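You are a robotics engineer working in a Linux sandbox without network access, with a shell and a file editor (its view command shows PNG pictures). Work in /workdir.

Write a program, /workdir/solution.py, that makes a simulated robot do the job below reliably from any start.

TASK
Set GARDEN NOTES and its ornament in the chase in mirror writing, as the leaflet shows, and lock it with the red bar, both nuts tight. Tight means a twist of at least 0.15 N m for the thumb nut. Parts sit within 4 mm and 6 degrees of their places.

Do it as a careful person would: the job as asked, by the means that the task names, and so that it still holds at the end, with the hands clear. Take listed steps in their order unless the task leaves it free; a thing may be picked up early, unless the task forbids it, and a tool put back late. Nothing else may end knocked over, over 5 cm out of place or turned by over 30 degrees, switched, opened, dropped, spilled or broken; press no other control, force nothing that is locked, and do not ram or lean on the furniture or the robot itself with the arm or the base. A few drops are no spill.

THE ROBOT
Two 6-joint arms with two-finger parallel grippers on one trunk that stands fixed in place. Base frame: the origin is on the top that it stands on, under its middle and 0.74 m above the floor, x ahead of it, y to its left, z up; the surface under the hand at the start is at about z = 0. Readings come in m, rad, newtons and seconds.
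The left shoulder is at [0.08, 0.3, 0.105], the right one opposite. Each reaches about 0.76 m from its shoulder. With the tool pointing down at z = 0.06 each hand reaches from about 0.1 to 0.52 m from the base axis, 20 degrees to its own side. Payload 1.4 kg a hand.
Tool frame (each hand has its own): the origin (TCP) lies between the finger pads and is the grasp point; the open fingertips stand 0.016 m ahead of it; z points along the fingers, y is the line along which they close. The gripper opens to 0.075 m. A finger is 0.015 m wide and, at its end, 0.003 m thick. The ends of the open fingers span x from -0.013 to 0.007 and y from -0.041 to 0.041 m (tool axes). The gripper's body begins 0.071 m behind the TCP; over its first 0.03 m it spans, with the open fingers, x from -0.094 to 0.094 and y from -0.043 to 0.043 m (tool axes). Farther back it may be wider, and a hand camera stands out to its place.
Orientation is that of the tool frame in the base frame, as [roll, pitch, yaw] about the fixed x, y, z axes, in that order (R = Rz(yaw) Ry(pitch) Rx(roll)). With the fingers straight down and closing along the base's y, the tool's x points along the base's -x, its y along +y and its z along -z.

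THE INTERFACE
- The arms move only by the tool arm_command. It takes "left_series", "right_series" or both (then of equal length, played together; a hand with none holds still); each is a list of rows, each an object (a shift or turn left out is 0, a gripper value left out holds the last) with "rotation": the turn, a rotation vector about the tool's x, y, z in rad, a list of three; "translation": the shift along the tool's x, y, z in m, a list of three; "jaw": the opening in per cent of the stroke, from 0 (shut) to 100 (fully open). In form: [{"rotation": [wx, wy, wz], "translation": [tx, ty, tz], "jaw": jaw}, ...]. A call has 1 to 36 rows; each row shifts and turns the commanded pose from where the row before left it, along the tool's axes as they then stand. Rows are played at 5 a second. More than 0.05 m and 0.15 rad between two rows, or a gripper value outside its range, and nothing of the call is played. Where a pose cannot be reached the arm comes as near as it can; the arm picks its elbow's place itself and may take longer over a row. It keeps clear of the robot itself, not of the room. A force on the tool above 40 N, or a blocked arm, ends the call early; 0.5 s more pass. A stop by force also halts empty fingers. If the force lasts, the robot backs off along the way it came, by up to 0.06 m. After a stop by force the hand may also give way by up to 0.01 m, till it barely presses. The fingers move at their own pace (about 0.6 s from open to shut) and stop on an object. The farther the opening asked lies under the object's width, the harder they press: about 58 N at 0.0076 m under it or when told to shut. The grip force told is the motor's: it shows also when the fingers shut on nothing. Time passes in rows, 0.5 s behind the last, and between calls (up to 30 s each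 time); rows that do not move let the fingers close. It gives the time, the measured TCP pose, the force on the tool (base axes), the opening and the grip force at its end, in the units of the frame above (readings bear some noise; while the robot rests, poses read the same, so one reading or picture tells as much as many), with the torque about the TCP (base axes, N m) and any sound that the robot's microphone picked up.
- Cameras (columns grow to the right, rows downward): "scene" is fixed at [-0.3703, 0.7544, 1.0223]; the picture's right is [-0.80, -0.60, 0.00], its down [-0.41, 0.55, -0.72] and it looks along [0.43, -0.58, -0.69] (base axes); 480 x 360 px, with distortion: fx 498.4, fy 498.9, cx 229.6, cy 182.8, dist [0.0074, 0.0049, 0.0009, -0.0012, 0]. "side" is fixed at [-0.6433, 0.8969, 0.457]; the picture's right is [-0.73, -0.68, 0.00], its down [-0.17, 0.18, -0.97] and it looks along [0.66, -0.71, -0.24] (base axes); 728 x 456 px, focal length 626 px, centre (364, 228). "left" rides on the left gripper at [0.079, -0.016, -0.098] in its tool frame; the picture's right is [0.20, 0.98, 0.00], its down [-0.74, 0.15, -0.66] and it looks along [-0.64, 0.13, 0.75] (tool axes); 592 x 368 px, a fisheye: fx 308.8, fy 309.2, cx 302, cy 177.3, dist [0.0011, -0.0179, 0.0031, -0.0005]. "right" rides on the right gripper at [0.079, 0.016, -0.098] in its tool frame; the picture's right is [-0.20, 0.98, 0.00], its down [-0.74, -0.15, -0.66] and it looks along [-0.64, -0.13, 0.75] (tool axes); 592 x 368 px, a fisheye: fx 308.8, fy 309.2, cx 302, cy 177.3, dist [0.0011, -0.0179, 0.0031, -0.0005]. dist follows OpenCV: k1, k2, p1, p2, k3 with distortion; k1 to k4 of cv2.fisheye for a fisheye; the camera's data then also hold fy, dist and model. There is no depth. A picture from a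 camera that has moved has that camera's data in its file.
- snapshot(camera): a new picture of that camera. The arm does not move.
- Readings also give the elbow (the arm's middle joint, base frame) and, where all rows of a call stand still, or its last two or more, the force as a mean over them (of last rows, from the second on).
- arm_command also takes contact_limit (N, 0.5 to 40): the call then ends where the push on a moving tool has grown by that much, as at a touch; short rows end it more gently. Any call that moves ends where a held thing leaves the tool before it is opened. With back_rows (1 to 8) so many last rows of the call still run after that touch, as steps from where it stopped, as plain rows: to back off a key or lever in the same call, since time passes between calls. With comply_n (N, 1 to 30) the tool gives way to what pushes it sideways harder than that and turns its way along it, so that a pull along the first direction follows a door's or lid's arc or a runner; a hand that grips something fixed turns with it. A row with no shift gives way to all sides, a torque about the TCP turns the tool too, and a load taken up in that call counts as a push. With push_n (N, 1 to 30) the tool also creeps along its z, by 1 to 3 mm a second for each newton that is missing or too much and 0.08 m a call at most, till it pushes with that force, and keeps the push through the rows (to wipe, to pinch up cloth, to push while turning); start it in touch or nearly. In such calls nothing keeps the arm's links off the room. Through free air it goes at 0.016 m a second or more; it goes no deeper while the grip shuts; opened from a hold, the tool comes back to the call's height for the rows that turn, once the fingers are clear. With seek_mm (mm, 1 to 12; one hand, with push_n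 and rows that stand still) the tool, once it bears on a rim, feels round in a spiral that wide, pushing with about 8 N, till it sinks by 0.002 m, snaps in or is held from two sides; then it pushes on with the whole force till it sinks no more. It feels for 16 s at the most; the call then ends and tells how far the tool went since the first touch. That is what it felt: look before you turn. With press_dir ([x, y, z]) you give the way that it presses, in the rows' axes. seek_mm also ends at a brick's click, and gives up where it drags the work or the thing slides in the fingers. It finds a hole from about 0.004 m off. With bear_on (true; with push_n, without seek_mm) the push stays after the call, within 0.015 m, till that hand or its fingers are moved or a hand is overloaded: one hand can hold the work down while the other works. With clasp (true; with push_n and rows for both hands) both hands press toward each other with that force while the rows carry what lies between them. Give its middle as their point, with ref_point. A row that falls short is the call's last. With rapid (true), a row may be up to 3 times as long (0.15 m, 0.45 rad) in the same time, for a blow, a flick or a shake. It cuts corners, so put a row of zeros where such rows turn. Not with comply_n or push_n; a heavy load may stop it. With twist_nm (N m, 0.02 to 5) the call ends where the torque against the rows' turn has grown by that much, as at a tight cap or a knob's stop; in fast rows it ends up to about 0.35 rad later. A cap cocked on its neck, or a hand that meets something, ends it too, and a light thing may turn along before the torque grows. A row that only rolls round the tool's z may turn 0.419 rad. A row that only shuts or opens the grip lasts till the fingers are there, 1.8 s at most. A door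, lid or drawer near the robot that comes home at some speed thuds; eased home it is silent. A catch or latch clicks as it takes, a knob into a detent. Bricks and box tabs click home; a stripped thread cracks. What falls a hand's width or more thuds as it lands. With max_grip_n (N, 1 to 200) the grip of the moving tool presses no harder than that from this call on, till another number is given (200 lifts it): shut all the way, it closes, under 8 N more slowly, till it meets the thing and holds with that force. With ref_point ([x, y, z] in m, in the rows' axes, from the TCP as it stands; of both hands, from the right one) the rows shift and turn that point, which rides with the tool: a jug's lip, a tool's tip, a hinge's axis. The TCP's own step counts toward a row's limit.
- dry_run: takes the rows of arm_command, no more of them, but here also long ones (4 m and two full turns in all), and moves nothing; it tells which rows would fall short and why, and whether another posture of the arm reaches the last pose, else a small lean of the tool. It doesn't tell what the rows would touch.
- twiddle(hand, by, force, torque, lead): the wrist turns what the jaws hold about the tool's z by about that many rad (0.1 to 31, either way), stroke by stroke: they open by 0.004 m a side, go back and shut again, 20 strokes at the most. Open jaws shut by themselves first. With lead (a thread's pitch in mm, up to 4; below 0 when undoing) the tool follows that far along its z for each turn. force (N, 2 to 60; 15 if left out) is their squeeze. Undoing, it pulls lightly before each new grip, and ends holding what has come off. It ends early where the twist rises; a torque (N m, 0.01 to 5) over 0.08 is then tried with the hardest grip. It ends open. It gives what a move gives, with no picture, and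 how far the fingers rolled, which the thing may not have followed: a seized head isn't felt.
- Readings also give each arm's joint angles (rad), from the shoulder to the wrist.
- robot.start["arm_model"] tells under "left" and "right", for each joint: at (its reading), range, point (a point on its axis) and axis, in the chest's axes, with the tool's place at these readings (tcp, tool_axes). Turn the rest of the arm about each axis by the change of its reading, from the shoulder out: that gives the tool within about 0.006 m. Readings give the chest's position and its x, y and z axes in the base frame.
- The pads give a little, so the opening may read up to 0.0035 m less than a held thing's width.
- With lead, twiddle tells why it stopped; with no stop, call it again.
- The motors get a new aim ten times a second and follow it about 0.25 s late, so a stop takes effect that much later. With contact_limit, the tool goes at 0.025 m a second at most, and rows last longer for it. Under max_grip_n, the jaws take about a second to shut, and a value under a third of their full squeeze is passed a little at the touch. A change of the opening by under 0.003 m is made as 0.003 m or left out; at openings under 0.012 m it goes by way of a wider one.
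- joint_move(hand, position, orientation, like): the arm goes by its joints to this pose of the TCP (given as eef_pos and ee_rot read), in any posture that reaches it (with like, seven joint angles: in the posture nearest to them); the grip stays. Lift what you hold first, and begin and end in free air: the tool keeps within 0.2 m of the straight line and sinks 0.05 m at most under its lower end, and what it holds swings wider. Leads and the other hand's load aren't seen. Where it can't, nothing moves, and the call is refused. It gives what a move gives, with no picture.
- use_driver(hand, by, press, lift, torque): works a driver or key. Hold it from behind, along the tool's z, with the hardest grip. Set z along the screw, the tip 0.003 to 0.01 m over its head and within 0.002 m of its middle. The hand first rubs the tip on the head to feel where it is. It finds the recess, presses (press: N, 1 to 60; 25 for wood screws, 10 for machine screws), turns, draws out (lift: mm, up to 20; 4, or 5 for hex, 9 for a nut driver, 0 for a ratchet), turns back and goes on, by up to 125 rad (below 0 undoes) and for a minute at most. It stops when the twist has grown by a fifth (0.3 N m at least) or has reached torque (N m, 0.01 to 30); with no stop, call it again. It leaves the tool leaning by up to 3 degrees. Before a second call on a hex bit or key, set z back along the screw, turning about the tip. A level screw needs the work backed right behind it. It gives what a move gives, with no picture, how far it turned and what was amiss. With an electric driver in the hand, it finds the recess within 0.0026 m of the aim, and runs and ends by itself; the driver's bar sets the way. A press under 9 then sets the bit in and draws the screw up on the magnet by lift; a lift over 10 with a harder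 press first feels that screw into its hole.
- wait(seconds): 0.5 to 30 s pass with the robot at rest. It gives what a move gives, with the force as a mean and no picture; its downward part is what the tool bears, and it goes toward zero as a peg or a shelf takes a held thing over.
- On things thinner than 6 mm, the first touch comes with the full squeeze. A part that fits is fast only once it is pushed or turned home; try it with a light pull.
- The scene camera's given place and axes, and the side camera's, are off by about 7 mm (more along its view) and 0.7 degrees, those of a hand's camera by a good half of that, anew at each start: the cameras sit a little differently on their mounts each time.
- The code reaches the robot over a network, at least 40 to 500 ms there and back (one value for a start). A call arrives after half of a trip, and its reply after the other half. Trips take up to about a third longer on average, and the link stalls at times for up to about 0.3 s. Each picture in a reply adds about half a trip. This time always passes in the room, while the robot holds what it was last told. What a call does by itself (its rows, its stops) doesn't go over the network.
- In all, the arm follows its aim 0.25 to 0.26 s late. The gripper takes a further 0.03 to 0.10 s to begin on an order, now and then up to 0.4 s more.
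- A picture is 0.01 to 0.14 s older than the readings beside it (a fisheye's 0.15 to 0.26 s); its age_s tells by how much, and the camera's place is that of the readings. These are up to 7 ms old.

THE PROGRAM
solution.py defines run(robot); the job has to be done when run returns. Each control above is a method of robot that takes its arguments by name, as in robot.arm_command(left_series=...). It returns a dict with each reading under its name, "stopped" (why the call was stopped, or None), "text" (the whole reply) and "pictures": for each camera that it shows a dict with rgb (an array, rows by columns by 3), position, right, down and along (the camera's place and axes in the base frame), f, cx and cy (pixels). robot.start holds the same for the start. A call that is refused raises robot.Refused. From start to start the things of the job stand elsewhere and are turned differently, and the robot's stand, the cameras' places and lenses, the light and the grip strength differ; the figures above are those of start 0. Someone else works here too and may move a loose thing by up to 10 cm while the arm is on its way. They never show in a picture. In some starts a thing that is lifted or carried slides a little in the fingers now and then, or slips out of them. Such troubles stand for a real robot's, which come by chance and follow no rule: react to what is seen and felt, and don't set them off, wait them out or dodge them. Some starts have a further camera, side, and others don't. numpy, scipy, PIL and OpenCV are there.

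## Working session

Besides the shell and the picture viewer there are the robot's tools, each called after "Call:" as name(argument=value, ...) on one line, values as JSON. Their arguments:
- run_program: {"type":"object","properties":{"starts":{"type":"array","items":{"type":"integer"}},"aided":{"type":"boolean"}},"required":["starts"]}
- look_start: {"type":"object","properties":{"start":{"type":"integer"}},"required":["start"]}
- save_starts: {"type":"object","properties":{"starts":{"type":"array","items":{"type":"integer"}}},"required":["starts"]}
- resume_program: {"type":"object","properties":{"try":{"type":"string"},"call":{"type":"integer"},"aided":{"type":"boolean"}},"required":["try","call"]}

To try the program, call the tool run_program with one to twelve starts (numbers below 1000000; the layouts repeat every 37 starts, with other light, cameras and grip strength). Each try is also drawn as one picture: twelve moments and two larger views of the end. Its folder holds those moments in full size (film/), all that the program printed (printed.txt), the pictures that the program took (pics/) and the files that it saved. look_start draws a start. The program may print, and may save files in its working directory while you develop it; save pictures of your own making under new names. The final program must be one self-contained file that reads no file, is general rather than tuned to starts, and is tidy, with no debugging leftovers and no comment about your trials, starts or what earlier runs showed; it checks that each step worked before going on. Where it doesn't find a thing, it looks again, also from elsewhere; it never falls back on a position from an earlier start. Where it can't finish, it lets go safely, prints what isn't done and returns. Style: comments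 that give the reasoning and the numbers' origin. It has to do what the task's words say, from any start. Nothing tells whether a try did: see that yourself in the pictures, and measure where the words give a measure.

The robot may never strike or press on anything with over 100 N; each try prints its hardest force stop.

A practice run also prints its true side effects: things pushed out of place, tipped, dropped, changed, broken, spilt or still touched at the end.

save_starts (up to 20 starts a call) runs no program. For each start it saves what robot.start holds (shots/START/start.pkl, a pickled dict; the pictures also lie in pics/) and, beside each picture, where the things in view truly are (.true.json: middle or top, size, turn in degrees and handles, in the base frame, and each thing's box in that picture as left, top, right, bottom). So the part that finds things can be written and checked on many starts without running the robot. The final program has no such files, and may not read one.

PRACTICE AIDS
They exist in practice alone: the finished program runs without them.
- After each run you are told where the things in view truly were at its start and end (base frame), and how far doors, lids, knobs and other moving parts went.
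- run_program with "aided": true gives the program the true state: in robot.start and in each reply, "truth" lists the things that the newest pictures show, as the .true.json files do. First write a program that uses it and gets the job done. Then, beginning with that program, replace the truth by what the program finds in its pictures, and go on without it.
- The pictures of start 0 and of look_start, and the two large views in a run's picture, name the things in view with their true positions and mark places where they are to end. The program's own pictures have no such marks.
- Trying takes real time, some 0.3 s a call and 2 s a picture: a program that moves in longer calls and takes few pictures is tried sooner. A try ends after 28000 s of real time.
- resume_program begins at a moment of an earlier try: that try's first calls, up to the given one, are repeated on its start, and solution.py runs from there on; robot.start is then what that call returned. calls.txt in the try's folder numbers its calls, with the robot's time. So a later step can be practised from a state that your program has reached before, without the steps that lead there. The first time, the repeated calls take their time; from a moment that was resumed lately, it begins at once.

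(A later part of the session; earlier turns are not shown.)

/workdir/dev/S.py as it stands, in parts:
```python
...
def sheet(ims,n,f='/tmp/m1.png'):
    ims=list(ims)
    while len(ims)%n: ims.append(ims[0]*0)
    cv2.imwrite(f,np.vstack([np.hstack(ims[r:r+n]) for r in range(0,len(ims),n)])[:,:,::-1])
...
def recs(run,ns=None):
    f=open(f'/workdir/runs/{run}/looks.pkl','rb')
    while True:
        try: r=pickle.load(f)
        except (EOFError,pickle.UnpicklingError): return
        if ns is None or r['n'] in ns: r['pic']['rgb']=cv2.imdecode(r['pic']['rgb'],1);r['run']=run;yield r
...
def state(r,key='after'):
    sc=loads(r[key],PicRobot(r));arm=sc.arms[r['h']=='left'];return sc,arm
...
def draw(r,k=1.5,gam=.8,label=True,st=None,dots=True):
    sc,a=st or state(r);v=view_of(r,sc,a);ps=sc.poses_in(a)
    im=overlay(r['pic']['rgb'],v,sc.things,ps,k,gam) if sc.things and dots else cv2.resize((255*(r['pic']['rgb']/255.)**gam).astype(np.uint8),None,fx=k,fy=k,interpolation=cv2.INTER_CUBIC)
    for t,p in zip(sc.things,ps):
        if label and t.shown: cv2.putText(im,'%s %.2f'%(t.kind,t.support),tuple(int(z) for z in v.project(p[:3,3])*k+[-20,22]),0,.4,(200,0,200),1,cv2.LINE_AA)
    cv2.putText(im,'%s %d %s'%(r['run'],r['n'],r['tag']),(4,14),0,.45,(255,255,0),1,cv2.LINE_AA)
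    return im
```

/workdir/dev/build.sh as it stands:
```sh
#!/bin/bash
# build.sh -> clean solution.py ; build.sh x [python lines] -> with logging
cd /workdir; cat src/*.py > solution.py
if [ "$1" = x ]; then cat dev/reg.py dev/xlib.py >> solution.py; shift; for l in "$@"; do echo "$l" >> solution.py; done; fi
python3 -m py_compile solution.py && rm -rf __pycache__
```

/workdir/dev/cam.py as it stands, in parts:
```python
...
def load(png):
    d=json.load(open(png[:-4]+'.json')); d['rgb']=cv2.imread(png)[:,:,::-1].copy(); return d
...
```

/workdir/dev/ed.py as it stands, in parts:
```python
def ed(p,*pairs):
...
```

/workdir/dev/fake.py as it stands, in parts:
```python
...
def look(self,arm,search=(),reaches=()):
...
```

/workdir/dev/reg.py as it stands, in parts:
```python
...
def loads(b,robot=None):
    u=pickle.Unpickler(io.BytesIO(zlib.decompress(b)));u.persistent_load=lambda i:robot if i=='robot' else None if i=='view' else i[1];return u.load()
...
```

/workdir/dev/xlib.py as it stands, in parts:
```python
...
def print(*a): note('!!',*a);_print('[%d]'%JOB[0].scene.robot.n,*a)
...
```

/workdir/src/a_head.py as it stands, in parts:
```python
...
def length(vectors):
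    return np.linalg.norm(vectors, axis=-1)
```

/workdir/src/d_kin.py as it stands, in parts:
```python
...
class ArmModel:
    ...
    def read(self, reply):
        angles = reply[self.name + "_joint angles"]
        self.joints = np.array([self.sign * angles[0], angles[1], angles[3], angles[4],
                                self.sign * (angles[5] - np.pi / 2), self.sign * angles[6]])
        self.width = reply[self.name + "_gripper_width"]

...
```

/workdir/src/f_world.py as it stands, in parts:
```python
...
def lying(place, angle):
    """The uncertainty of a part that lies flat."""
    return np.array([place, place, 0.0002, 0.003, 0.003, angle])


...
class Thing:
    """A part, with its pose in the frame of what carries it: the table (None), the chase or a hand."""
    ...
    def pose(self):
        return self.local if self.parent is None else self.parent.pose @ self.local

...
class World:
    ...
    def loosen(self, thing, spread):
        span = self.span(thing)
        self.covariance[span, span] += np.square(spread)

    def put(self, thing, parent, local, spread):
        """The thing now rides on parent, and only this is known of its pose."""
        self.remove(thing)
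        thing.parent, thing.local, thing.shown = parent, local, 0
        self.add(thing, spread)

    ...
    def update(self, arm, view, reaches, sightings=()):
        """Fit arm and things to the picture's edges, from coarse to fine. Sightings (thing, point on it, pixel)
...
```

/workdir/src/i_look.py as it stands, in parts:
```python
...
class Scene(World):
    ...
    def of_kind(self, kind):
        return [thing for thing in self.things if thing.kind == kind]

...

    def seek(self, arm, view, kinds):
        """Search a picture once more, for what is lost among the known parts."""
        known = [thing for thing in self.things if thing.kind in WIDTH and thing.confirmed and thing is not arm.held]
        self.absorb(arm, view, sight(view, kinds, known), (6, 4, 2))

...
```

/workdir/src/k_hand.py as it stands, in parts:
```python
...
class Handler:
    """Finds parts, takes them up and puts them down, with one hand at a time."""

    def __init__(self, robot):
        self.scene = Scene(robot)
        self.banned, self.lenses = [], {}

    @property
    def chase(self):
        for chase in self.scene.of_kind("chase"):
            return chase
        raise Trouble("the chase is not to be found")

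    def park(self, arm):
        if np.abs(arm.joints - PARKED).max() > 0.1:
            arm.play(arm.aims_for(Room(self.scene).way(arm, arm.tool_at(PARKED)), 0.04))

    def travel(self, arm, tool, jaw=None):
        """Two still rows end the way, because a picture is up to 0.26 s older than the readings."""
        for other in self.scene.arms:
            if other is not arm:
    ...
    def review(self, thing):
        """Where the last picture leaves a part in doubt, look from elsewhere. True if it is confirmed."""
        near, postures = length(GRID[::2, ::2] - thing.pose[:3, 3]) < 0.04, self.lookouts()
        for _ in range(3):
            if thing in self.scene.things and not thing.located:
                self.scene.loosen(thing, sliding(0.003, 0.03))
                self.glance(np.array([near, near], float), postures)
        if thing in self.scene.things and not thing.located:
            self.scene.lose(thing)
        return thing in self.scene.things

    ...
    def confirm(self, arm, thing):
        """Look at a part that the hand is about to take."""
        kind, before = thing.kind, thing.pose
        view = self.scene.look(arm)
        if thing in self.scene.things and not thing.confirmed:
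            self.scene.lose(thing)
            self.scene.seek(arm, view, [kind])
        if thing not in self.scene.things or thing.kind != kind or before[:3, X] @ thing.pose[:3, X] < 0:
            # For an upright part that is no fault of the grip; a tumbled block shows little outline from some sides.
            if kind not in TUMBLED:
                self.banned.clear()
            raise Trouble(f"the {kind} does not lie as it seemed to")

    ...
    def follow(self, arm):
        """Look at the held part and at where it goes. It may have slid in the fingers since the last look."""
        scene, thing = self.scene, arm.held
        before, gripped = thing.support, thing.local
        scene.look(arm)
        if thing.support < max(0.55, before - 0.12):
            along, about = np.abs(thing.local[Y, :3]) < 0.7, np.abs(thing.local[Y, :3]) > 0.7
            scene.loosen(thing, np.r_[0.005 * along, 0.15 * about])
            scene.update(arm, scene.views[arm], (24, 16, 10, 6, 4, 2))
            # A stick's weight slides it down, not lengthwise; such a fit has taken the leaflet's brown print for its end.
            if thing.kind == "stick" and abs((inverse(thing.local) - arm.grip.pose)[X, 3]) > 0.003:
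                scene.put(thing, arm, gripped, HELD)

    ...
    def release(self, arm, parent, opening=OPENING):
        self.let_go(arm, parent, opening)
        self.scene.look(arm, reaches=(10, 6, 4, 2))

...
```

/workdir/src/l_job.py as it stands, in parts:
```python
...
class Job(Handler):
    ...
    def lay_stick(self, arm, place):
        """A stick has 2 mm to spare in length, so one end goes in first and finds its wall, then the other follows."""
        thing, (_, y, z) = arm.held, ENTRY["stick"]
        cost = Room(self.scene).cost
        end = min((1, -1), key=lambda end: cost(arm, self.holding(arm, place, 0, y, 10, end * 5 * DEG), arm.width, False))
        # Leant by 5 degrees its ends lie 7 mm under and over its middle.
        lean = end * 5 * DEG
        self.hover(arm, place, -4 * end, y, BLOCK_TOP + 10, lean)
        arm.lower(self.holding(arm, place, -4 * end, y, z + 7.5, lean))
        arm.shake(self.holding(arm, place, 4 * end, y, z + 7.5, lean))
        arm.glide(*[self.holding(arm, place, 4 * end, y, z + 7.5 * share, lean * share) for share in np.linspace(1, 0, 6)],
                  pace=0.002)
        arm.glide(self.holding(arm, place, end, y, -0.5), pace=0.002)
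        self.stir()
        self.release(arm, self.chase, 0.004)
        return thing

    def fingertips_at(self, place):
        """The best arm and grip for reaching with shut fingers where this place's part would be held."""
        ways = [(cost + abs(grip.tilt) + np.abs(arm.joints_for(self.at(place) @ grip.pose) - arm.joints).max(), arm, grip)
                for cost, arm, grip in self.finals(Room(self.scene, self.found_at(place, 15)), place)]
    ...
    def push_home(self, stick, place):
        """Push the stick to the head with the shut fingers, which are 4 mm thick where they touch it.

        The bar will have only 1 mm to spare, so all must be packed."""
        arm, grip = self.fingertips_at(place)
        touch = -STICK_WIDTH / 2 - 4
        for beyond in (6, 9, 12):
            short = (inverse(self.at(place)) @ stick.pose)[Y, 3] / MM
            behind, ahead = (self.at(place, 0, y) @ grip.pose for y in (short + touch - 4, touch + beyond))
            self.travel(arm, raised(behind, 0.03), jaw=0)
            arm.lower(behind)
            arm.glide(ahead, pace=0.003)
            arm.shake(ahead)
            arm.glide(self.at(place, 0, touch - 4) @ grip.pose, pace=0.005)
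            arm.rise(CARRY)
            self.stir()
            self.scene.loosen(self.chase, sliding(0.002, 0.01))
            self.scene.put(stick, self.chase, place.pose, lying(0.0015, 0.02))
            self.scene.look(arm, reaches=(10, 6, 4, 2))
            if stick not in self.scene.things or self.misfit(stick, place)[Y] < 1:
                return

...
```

```bash
cd /workdir && cat > /tmp/e.py <<'EOF'
exec(open('/workdir/dev/ed.py').read())
ed('k_hand', "            if thing in self.scene.things and not thing.located:", "            if thing in self.scene.things and not thing.confirmed:",
   "        if thing in self.scene.things and not thing.located:", "        if thing in self.scene.things and not thing.confirmed:")
ed('f_world', '''    @property
    def located(self):
        """Only an end tells where a stick lies lengthwise. A true one fits by 0.75 or more, chance edges by 0.55."""
        return self.confirmed and (self.kind != "stick" or self.end_fit > 0.65)

''', '')
EOF
python /tmp/e.py; cat dev/ed.py; grep -n "located" src/*.py; ls runs/035_start255 runs/037_start268; grep -n "stick" runs/035_start255/log.txt | head -60 | cut -c1-200
```

```text
def ed(p,*pairs):
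    p='/workdir/src/'+p+'.py' if '/' not in p else p;s=open(p).read()
    for a,b in zip(pairs[::2],pairs[1::2]):
        if isinstance(a,tuple):
            i=s.index(a[0]);j=s.index(a[1],i+1);s=s[:i]+b+s[j:]
        else:
            assert s.count(a)==1,(s.count(a),a);s=s.replace(a,b)
    open(p,'w').write(s)
runs/035_start255:
calls.txt
ck00.pkl
ck00_1.pkl
ck01.pkl
ck01_1.pkl
ck02.pkl
ck02_1.pkl
ck02_2.pkl
ck02_3.pkl
ck02_4.pkl
ck03.pkl
ck03_1.pkl
ck03_10.pkl
ck03_11.pkl
ck03_12.pkl
ck03_13.pkl
ck03_2.pkl
ck03_3.pkl
ck03_4.pkl
ck03_5.pkl
ck03_6.pkl
ck03_7.pkl
ck03_8.pkl
ck03_9.pkl
ck04.pkl
ck04_1.pkl
ck04_2.pkl
ck04_3.pkl
ck04_4.pkl
ck04_5.pkl
ck04_6.pkl
ck04_7.pkl
ck05.pkl
ck05_1.pkl
ck05_2.pkl
ck05_3.pkl
ck05_4.pkl
film
film.png
log.txt
looks.pkl
pics
printed.txt
solution.py
texts.txt

runs/037_start268:
calls.txt
ck00.pkl
ck00_1.pkl
ck00_2.pkl
ck00_3.pkl
ck00_4.pkl
ck00_5.pkl
ck00_6.pkl
ck00_7.pkl
ck00_8.pkl
ck00_9.pkl
film
film.png
log.txt
looks.pkl
pics
printed.txt
solution.py
texts.txt
18:18 LOOK l survey.glance 10 stick+:122/0.92 stick+:122/0.93   wall-420
30:30 LOOK r survey.glance 18 chase:271/0.89 stick+:98/0.91   wall-444
61:===== 0 stick call 60 t 149 real 259 moves 152 pics 36 n 19 cpu 37
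62:TAKE stick right 2 -16  cost 1.7 [ 453.9 -352. ] 
75:73 LOOK r bring.carry.follow 19 chase:78/0.93 stick*:60/0.79 held[-0.8 -0.2 -2.4 -0.1  0.1  0.1]  
77:75 LOOK r lay_stick.hover.follow 19 chase:101/0.94 stick*:59/0.78 held[-5.9 -0.2 -1.3 -0.  -0.   0. ]  
78:76 187 r lay_stick.lower.descend  H[-0.8 -7.   9.8  0.3  4.5  0.4] lag [ -4   6   7 -22   7   3] F [ 0 -1  6] M0.09 w19.8 
79:77 189 r set_stick.lay_stick.shake  H[ 5.  -6.2  8.   0.2  4.9 -0.1] lag [-2 -1 -6  3 -1 -2] F [2 0 1] M0.03 w19.8 
80:78 193 r work.set_stick.lay_stick  H[ 1.7 -6.8  5.   0.4  1.3 -0.5] lag [ -6  10  -5   9 -19 -11] F [-4 -1  4] M-0.02 w19.8 
81:79 194 r work.set_stick.lay_stick  H[ 1.6 -6.1  3.2  0.4  1.  -0.5] lag [ -8  16  -9   2 -17 -13] F [-4  0  7] M-0.04 w19.8 
82:80 195 r lay_stick.release.let_go  T[11.8 -6.3 20.5] lag [ -6  11 -10   4 -13 -13] F [0 0 1] M0.00 w24.8 
84:82 LOOK r set_stick.lay_stick.release 19 chase:144/0.82   
85:!! stick: the stick does not lie between the walls
87:===== 0 stick call 83 t 198 real 332 moves 214 pics 42 n 23 cpu 42
88:TAKE stick right 0 0 L cost 14.9 [ 388.1 -128.2] spot[ 300. -260.]
97:92 LOOK r put_down.carry.follow 19 chase:72/0.86 stick*:55/0.26 held[-1.4  0.  -1.1  0.   0.2 -0. ]  
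103:TAKE stick right 2 0  cost 1.0 [ 296.2 -262.9] 
113:107 LOOK r bring.carry.follow 19 chase:95/0.95 stick*:56/0.20 held[ 0.4  0.  -0.9  0.  -0.2  0. ]  
115:109 LOOK r lay_stick.hover.follow 19 chase:97/0.95 stick*:55/0.20 held[-3.7 -0.1 -0.9  0.1 -1.6 -0.2]  
117:111 LOOK r lay_stick.hover.follow 19 chase:95/0.95 stick*:57/0.22 held[-7.3 -0.1 -1.   0.1 -1.4 -0.2]  
119:113 LOOK r lay_stick.hover.follow 19 chase:96/0.94 stick*:59/0.58 held[-17.6  -0.2  -0.8   0.2  -1.   -0.1]  
125:119 267 r lay_stick.lower.descend  H[-2.6 -5.9  9.4  0.2  4.4 -0.1] lag [  5   2  10 -24   6   2] F [0 0 6] M-0.01 w19.8 
126:120 269 r set_stick.lay_stick.shake  H[ 4.4 -8.3  9.4 -0.1  5.1  0.2] lag [-1  1 -1  1  5  2] F [-1  0 -2] M0.02 w19.8 
127:121 273 r work.set_stick.lay_stick  H[ 1.3 -7.3  5.   0.2  1.1 -0. ] lag [ -1  10   0   5 -10  -2] F [-3 -1  3] M-0.04 w19.8 
128:122 274 r work.set_stick.lay_stick  H[ 1.4 -7.4  2.8  0.2  0.5 -0.1] lag [-3 11 -2 -4 -4 -5] F [-2 -1  6] M0.00 w19.8 
129:123 275 r lay_stick.release.let_go  T[17.6 -7.2 20.2] lag [-1  4 -4  1 -4 -5] F [-2 -1  0] M-0.03 w24.8 
131:125 LOOK r set_stick.lay_stick.release 19 chase:134/0.88   
132:126 278 r set_stick.seat.travel  T[ -1.  -10.2  58.4] lag [-2  0  0  6  3 -9] F [-3 -2  0] M-0.01 w0.0 
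133:127 281 r set_stick.seat.descend  T[ 0.  -9.3 33.4] lag [ -1  12  19 -27   7 -10] F [-3 -1  0] M0.03 w0.0 STOP stopped in row 8 (right hand): the force on the tool changed by as much as was asked;
135:129 283 r set_stick.seat.descend  T[  0.7 -10.1  32.4] lag [ -2  10  12 -19  12  -9] F [-1 -1  2] M0.03 w0.0 STOP stopped in row 3 (right hand): the force on the tool changed by as much as was ask
137:131 285 r work.set_stick.seat  T[ -0.4 -12.5  32.3] lag [ 4  6  4 -8  0  6] F [-2 -2  2] M0.05 w0.0 
138:132 287 r set_stick.seat.shake  T[ -0.3 -12.6  31.8] lag [  4   1   9 -13   0   3] F [-3 -3  3] M0.02 w0.0 
139:133 289 r set_stick.seat.descend  T[  0.1 -12.8  31.9] lag [  2   6  14 -25  -3   3] F [-2 -2  0] M0.00 w0.0 STOP stopped in row 2 (right hand): the force on the tool changed by as much as was ask
141:135 290 r set_stick.seat.descend  T[  0.  -12.8  30.9] lag [  2   6  13 -23  -4   3] F [ 0 -2  9] M0.01 w0.0 
142:136 292 r set_stick.seat.rise  T[ -0.2 -13.2  62.9] lag [  1   0 -12  12   3   3] F [ 0  0 -1] M0.01 w0.0 
143:137 294 r set_stick.push_home.travel  T[ -0.  -26.1  52.6] lag [-1  1  6 -8 -2  5] F [0 0 1] M0.03 w0.0 
145:139 298 r work.set_stick.push_home  T[  0.1 -13.2  18.8] lag [ -2  -8   3   5  16 -10] F [2 4 1] M-0.03 w0.0 
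146:140 300 r set_stick.push_home.shake  T[ -0.1 -13.1  19.7] lag [-2  3 -9 17 16 -6] F [ 2  1 -1] M-0.03 w0.0 
147:141 302 r work.set_stick.push_home  T[ -0.7 -19.7  22. ] lag [ 0  8 -6  9  5 11] F [-2 -2  1] M0.01 w0.0 
148:142 303 r set_stick.push_home.rise  T[ -1.7 -20.6  64.3] lag [ 2 -5 -3  6  5  1] F [1 0 0] M0.02 w0.0 
149:143 LOOK r work.set_stick.push_home 19 chase:115/0.95   
150:144 305 r set_stick.push_home.travel  T[  2.2 -16.8  48.8] lag [  1   2 -13   3   5   6] F [3 1 0] M-0.02 w0.0 
152:146 309 r work.set_stick.push_home  T[  1.2 -11.5  19.8] lag [ -3  -9   8  -3  23 -17] F [2 4 1] M0.00 w0.0 
153:147 311 r set_stick.push_home.shake  T[ -1.7 -12.2  20.3] lag [-5 -1  1 16 16 -8] F [3 2 1] M-0.03 w0.0 
154:148 312 r work.set_stick.push_home  T[ -1.4 -20.5  20.6] lag [ 0  4 -6 14  5  4] F [-2 -2 -1] M0.03 w0.0 
155:149 314 r set_stick.push_home.rise  T[ -3.4 -21.3  61.9] lag [ 3 -9  0  8  5  3] F [ 0 -1 -1] M0.00 w0.0 
156:150 LOOK r work.set_stick.push_home 19 chase:114/0.96   
157:151 316 r set_stick.push_home.travel  T[  0.7 -18.2  50. ] lag [ 0  0 -3  1  5  1] F [1 2 0] M-0.01 w0.0 
159:153 320 r work.set_stick.push_home  T[  0.7 -11.3  19.5] lag [ -6  -7   4   8  29 -20] F [3 4 1] M0.01 w0.0 
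160:154 322 r set_stick.push_home.shake  T[ -1.2 -10.1  21.1] lag [-1  2 -2 18 31 -9] F [-2  1  1] M0.01 w0.0 
161:155 323 r work.set_stick.push_home  T[ -0.4 -20.5  21.1] lag [ 0  5 -6 10 10 12] F [-3 -2  0] M0.04 w0.0 
162:156 325 r set_stick.push_home.rise  T[ -1.6 -21.9  61.7] lag [ 1 -8 -4 10  5  1] F [ 0  1 -1] M-0.02 w0.0 
163:157 LOOK r work.set_stick.push_home 19 chase:114/0.95   
164:DONE 0 stick [ 0.   0.5  0.1 -0.1 -0.   1.6] 63/0.77
189:180 LOOK r work.set_block.release 19 chase:96/0.93 stick:44/0.33   
195:183 LOOK r take.take.confirm 19 chase:91/0.70 stick:29/0.03   
208:195 LOOK r take.take.confirm 19 chase:128/0.68 stick:88/0.26 N:26/0.59   
253:234 LOOK l take.take.confirm 19 chase:64/0.76 stick:80/0.34 N:27/0.30   
264:245 LOOK l fetch.put_down.release 19 chase:93/0.64 stick:68/0.34 D:48/0.53   
270:250 LOOK r take.take.confirm 19 chase:142/0.74 stick:85/0.20 N:25/0.16   
```

```bash
cd /workdir && cat > /tmp/t.py <<'EOF'
exec(open('/workdir/dev/S.py').read())
Thing.end_fit=0.0
ims=[]
for r in recs('035_start255',[75,82,107,111,113,125]):
    ims.append(draw(r,k=1.1))
sheet(ims,2)
EOF
python /tmp/t.py
```

```text
(no output)
```

View /tmp/m1.png

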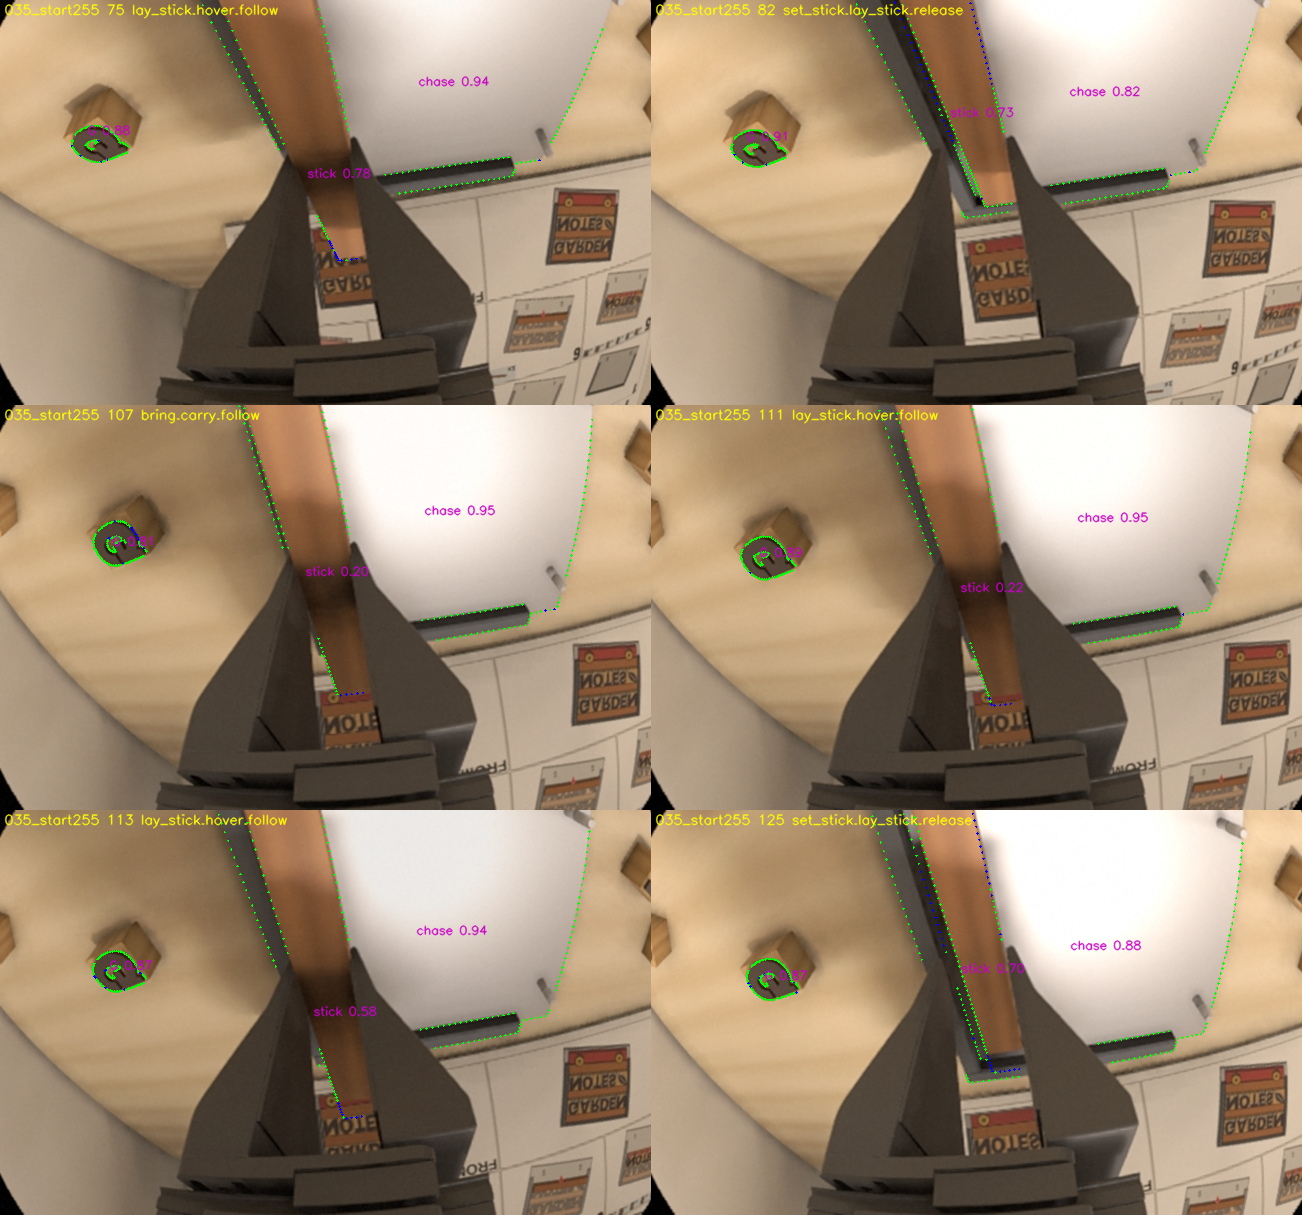

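```bash
cd /workdir && cat > /tmp/t.py <<'EOF'
exec(open('/workdir/dev/S.py').read())
Thing.end_fit=0.0
import re,sys
def test(run,force=False):
    ns=[int(l.split()[0]) for l in open(f'/workdir/runs/{run}/log.txt') if re.match(r'\d+ LOOK .*lay_stick.release',l)]
    for r in recs(run,ns):
        sc,arm=state(r,'before')
        st=[t for t in sc.things if t.kind=='stick' and t.parent is not None and t not in sc.fixed]
        sc.look(arm,*r['args'][0],**r['args'][1])
        st=[t for t in st if t in sc.things]
        if not st: print(run,r['n'],'lost');continue
        s=st[0];a=(s.local[0,3]*1e3,s.support,s.end_fit)
        if s.end_fit<0.65 or force:
            sc.loosen(s,[0.01,0,0,0,0,0]);sc.update(arm,sc.views[arm],(24,16,10,6,4,2))
        print(run,r['n'],'x %.1f sup %.2f end %.2f'%a,'-> x %.1f sup %.2f end %.2f'%(s.local[0,3]*1e3,s.support,s.end_fit))
test('035_start255')
for run in ['035_start249','035_start253','037_start255','037_start268','037_start270','037_start272']: test(run,True)
EOF
python /tmp/t.py
```

```text
035_start255 82 x 4.9 sup 0.73 end 0.86 -> x 4.9 sup 0.73 end 0.86
035_start255 125 x 1.1 sup 0.70 end 0.39 -> x 18.7 sup 0.80 end 0.97
035_start249 58 x -0.9 sup 0.94 end 0.99 -> x -0.8 sup 0.94 end 0.98
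035_start249 211 x -0.9 sup 0.94 end 0.97 -> x -0.8 sup 0.95 end 0.98
035_start249 390 x -0.0 sup 0.93 end 0.96 -> x -0.0 sup 0.93 end 0.94
035_start253 72 x -0.7 sup 0.90 end 0.93 -> x -1.1 sup 0.91 end 0.99
035_start253 247 x -0.2 sup 0.91 end 0.98 -> x -0.1 sup 0.92 end 0.98
035_start253 413 x -0.6 sup 0.97 end 0.99 -> x -0.6 sup 0.96 end 0.98
037_start255 125 x -0.3 sup 0.90 end 0.97 -> x -0.5 sup 0.91 end 0.98
037_start255 372 x 0.5 sup 0.85 end 0.99 -> x 0.5 sup 0.85 end 0.98
037_start255 576 x -0.3 sup 0.81 end 0.96 -> x -0.1 sup 0.85 end 0.97
037_start268 65 x -1.0 sup 0.71 end 0.97 -> x -1.0 sup 0.72 end 0.98
037_start268 139 x -4.2 sup 0.37 end 0.08 -> x 4.1 sup 0.61 end 0.98
037_start270 63 x 0.3 sup 0.93 end 0.97 -> x 0.4 sup 0.94 end 0.98
037_start270 237 x -0.8 sup 0.92 end 0.98 -> x -0.7 sup 0.93 end 0.98
037_start272 56 x -0.3 sup 0.87 end 0.96 -> x -0.3 sup 0.87 end 0.97
037_start272 223 x 0.2 sup 0.94 end 0.98 -> x 0.1 sup 0.94 end 0.99
037_start272 390 x 0.8 sup 0.94 end 0.99 -> x 0.8 sup 0.94 end 0.98
```

```bash
cd /workdir && cat > /tmp/e.py <<'EOF'
exec(open('/workdir/dev/ed.py').read())
ed('l_job', '''        self.release(arm, self.chase, 0.004)
        return thing
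''', '''        self.release(arm, self.chase, 0.004)
        # Only its end tells where it lies lengthwise. A true end fits by 0.9, a chance edge by up to 0.55.
        if thing in self.scene.things and thing.end_fit < 0.65:
            self.scene.refit(arm, thing, [0.01, 0, 0, 0, 0, 0])
        return thing
''',
'''            self.scene.put(stick, self.chase, place.pose, lying(0.0015, 0.02))
''','''            # The walls hold it lengthwise.
            self.scene.put(stick, self.chase, place.pose, [0.0005, *lying(0.0015, 0.02)[1:]])
''')
ed('k_hand', '''            scene.loosen(thing, np.r_[0.005 * along, 0.15 * about])
            scene.update(arm, scene.views[arm], (24, 16, 10, 6, 4, 2))
''', '''            scene.refit(arm, thing, np.r_[0.005 * along, 0.15 * about])
''')
ed('i_look', '''    def seek(self, arm, view, kinds):
''', '''    def refit(self, arm, thing, spread):
        """Fit the last picture again, for a part that may lie so much farther off than was thought."""
        self.loosen(thing, spread)
        self.update(arm, self.views[arm], (24, 16, 10, 6, 4, 2))

    def seek(self, arm, view, kinds):
''')
EOF
python /tmp/e.py; cat dev/votetest.py; grep -n "def raggedness" -A28 src/*.py | cut -c1-160
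```

```text
import sys
exec(open('/workdir/dev/S.py').read())
Thing.best=0.9;Thing.doubts=0.0;Thing.doubted=False
from collections import defaultdict
Grip.__new__.__defaults__=(0,0)
out=defaultdict(list)
for run in sys.argv[1:]:
    for r in recs(run):
        try:
            sc,arm=state(r)
            v=view_of(r,sc,arm)
            casts=getattr(arm,'casts',None)
            if casts: v.rgb/=np.median(casts,0).astype(np.float32)
        except Exception as e:
            print(run,'err',repr(e));break
        for t in sc.loose():
            if t.kind in WIDTH and t.shown>=12 and t.support>.5:
                kinds=ROUNDED if t.kind in ROUNDED else [t.kind]
                d=np.array([[raggedness(v,k,t.pose@turn(Z,a%PERIOD[k])) for a in (0,np.pi)] for k in kinds])
                if np.isfinite(d).all():
                    dist=length((t.pose-v.camera)[:3,3]);d/=dist**2
                    own=d[kinds.index(t.kind)]
                    other=min([d[i].min() for i,k in enumerate(kinds) if k!=t.kind],default=np.nan)
                    out[t.kind].append((dist,own[1]-own[0],other-own[0]))
for k,a in out.items():
    a=np.array(a)
    for lo,hi in((0,.17),(.17,.25),(.25,1)):
        b=a[(a[:,0]>=lo)&(a[:,0]<hi)]
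        if len(b): print(k,lo,len(b),'turn',np.percentile(b[:,1],[0,10,50,100]),'kind',np.percentile(b[:,2],[0,10,50,100]) if k in ROUNDED else '')
src/g_find.py:91:def raggedness(view, kind, pose):
src/g_find.py-92-    """How unevenly the picture's edges lie along the outline of a block's face; a sharp fit scatters by 0.4 pixels."""
src/g_find.py-93-    local = inverse(view.camera) @ try_out(view, kind, pose)[1]
src/g_find.py-94-    edges = Edges(view, [Thing(kind, local)], [local], 3)
src/g_find.py-95-    offsets = edges.offsets[edges.inky]
src/g_find.py-96-    return np.log1p(((offsets - np.median(offsets)) / 0.4) ** 2).mean() if len(offsets) > 30 else np.nan
src/g_find.py-97-
src/g_find.py-98-
src/g_find.py-99-def bareness(view, kind, pose, on_top=False):
src/g_find.py-100-    """Above 0 if the top of a tumbled block, or the side that should be its face, is bare wood. Ink would cover
src/g_find.py-101-    40 per cent or more. A side that is turned away says nothing."""
src/g_find.py-102-    local, steps = inverse(view.camera) @ pose, np.linspace(-0.8, 0.8, 8)
src/g_find.py-103-    points = [(a, b, 1) if on_top else (a, -1, (b + 1) / 2) for a in steps for b in steps]
src/g_find.py-104-    points = apply(local, points * SHAPES[kind][0].high)
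src/g_find.py-105-    facing = (-local[:3, Z] if on_top else local[:3, Y]) @ points.mean(0) / length(points.mean(0))
src/g_find.py-106-    pixels = view.project(points)[None]
src/g_find.py-107-    if facing < 0.25 or View.pick(view.hidden, pixels, 1).any():
src/g_find.py-108-        return 0.0
src/g_find.py-109-    r, g, b = cv2.split(View.pick(view.rgb, pixels))
src/g_find.py-110-    # On a side, in the light that the table throws back, ink is as brown as wood but only half as bright.
src/g_find.py-111-    bright = on_top | (r - 0.7 * b > 0.6 * np.percentile(r - 0.7 * b, 90))
src/g_find.py-112-    return facing * (np.mean(bright & (woodiness(r, g, b) > 0.11)) - 0.8)
src/g_find.py-113-
src/g_find.py-114-
src/g_find.py-115-def sight_tumbled(view, kinds, known):
src/g_find.py-116-    """Like sight, for tumbled blocks. They show as patches of wood, of 3 to 20 square cm, where no part is known."""
src/g_find.py-117-    colours, good, origin = top_view(view, 0.012, 0.002)
src/g_find.py-118-    rays = apply(inverse(view.camera), origin + np.c_[np.argwhere(good)[:, ::-1], np.zeros(good.sum())] * 0.002)
src/g_find.py-119-    poses = [inverse(view.camera) @ thing.pose for thing in known]
```

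```bash
cd /workdir && cat > /tmp/t.py <<'EOF'
exec(open('/workdir/dev/S.py').read())
Thing.end_fit=0.0
from multiprocessing import Pool
def one(run):
    seq=[];sign=1
    f=open(f'/workdir/runs/{run}/looks.pkl','rb')
    while True:
        try: r=pickle.load(f)
        except (EOFError,pickle.UnpicklingError): break
        b=loads(r['before'],None);a=loads(r['after'],None)
        sb,sa=b.of_kind('S'),a.of_kind('S')
        if len(sa)!=1: continue
        sa=sa[0]
        if np.isscalar(sa.doubts): continue
        da=sa.doubts[0,1]-sa.doubts[0,0]
        if len(sb)==1 and not np.isscalar(sb[0].doubts) and length((sb[0].pose-sa.pose)[:3,3])<0.02:
            flip=sb[0].pose[:3,0]@sa.pose[:3,0]<0
            db=sb[0].doubts[0,1]-sb[0].doubts[0,0]
            if flip:
                seq=[(-v,*o) for v,*o in seq];db=-db
            v=da-db
        else:
            v=da; seq.append((0,0,'|'))
        if abs(v)>1e-9:
            arm=a.arms[r['h']=='left']
            seq.append((v,length((sa.pose-arm.pose@arm.mount)[:3,3]),'c' if sa.parent is not None else 'h' if arm.held else ''))
    return run,seq
runs=[os.path.basename(p) for p in sorted(glob.glob('/workdir/runs/03[57]_start*')) if os.path.exists(p+'/looks.pkl')]
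with Pool(4) as p: res=p.map(one,runs)
pickle.dump(res,open('/tmp/svotes.pkl','wb'))
for run,seq in res:
    print(run[:3],run[-3:],' '.join('|' if t=='|' else '%+.1f%s'%(v,t) for v,d,t in seq if t=='|' or abs(v)>=0.5), ' sum %.1f'%sum(v for v,d,t in seq))
EOF
nproc; time python /tmp/t.py | cut -c1-260
```

```text
2
035 249 | +2.4 +2.1 +3.1 +0.5h +0.7h +9.8 +10.9 +12.7c  sum 43.1
035 253 | +1.9 +1.9 +2.0 +1.5 +0.5h +2.0 +0.8h +1.6 +11.7 +15.6 +1.6h +1.0 +2.0h +2.5 +0.7h +1.8h +2.1 +1.9 +1.3h +2.1 +16.0 +3.9c  sum 76.9
035 255 | +0.9 | +1.2 +0.6 +0.9 +2.6 +1.0 +1.5 +1.8 +3.4 +0.6 +0.9 +1.4 +1.0 +3.1  sum 21.5
035 256 | +0.8 -2.7 +4.1 +1.0 -1.6 -0.6h +0.7h +0.7 +0.6 +0.9h +1.5 +1.2h -1.6 +0.5 +3.8 -2.0c  sum 8.0
035 257 | +2.3 +2.5 +1.3 +1.9 +1.2 -1.0 -1.1 +1.7 +8.4 +7.0 +10.0 +9.1c  sum 43.7
035 258 | +1.7 +3.2 +2.2 +2.8 +2.8h +5.1 -1.1 +29.4 +24.5h +7.8 +14.0 +9.3 +7.8 +7.3c  sum 116.7
035 259 | +1.7 +1.3 +3.3 +4.8 -3.8 +2.6h +2.1 +10.7 +5.5c  sum 28.7
035 260 | +1.1 +2.1 +6.3 +4.3 -12.8 -0.9 +0.8 +1.5 +13.0 +12.7c  sum 28.2
035 261 | +1.7 +0.9 -0.6 +0.6 -2.2 +2.2 -1.9 +9.6h +8.6 +4.2h +0.5 +1.3 +4.6 +9.3 +15.0 | +0.7 +1.0 +5.1 +4.7 +13.0 +11.3c  sum 89.0
035 262 | +0.9 +2.4 +0.5 +1.0 +1.0 +1.3h +0.9 +2.3 -2.4h +2.5 +9.1 -2.4c  sum 17.3
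035 263 | +1.4 +1.8 +1.0 +1.4 +0.8h +2.0 +11.3 +9.8c  sum 29.6
035 264 | +2.3 +1.3 -0.5 -1.3h +14.1 +11.8h +10.5 -0.5h +0.7h +0.6 +0.9 +11.9 +2.2c  sum 54.2
037 255 | | +1.3 +0.8 +2.4 +2.3 +1.0 +2.1 +0.7 +3.3 +17.2 +12.5 +7.5 +9.6 +12.3c  sum 74.3
037 257 | +2.2 +2.2 +1.5 +3.1 +1.4 +1.7 +1.8h -1.6h +0.9 +1.1 +10.6 +9.6 +4.3  sum 38.7
037 265 | +0.6 +1.8 -4.0 +0.6 +3.1 +10.0 +14.5c  sum 26.4
037 266 | +0.8 +4.1 +2.1 +0.7 +2.5h +3.6 +0.9 +0.6 +4.2h +0.9 +0.7 +4.4 +3.7h +1.3 +5.9 +4.9h +3.7 +3.0h +2.3h +3.3 +4.5h +2.7h +9.4 +7.9 +6.7 +9.4 +8.2 +3.0 +8.2 +7.5 +3.8h +1.3 +9.9  sum 135.4
037 267 | +0.7 +1.4 +2.0 +3.3 +4.0 +2.9 +3.6 +4.3 +1.8 +4.8 +7.4 +7.1c  sum 42.8
037 268 | +2.0 +5.4 +1.3 +1.4 +0.6 +0.7 +0.6 +3.4 +0.5 +3.6 +1.6 +1.8 +0.7 +1.1 +0.5 +1.1 +1.6 +5.4 +0.6 +0.7 +0.9 +0.9 +2.1 +0.9 +0.6 +1.2 +1.9 +1.1 +0.8 +0.7 +1.9 +1.3 +1.1 +1.7 +0.9 +2.0 +1.4 +3.9  sum 61.4
037 269 | +1.2 +3.4 +0.5 +1.2 +1.4 +1.3 +2.5 +2.5 +1.7 -0.7 +0.5 +1.1 +1.8 +2.2 -0.7 +2.3 +2.9 -1.3 +2.3 +3.8h +7.3 +2.5 +10.6 +14.0c  sum 64.9
037 270 | +2.0 +2.6 +4.6 +0.9 +1.0 +0.6h +1.0h +1.5 +11.1 +0.6 +0.8 +1.6 +1.7h +1.2h +1.7 +1.3  sum 34.2
037 271 | +2.5 -4.5 +0.5 +6.4 -3.6 -5.2c -3.6c +3.7 +4.7 +4.7 -2.1c  sum 4.4
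037 272 | +0.5 +2.0 +3.0 +1.4h +6.5 -1.4h +1.1 +2.2h +1.0 +7.4 +5.2c  sum 30.2
037 273 | +1.0 +2.8 +0.8 +2.0 +1.4 +2.4 +2.0 +3.2 +1.3 -0.5 +1.8 +1.4 -2.5 +2.4 +1.4 -4.0h -2.5 +6.9 +9.1c  sum 31.3
037 274 | +1.1 +2.1 +0.5 +1.3 +0.6 +6.2 +2.3 +3.7 +0.6h +0.7h -1.4 +1.4 +1.9 +6.1 +3.6 +5.2 +7.9c  sum 44.1
real	0m10.925s
user	0m17.138s
sys	0m2.482s
```

```bash
cd /workdir && dev/build.sh x 'CAP=5400' && python dev/unused.py | head -5; timeout 200 python dev/fake.py 2 | tail -4
```

```text
arg woodiness g
arg redness b
arg hollowness r
arg hollowness b
def kind_of
The forme is set and locked.
2 t1318 looks97 cpu24 lim-0.00 wall22 low43@stick:l0/-8=3 | survey24 A:r2/-32=6 (240) (240) regrasps 3
```

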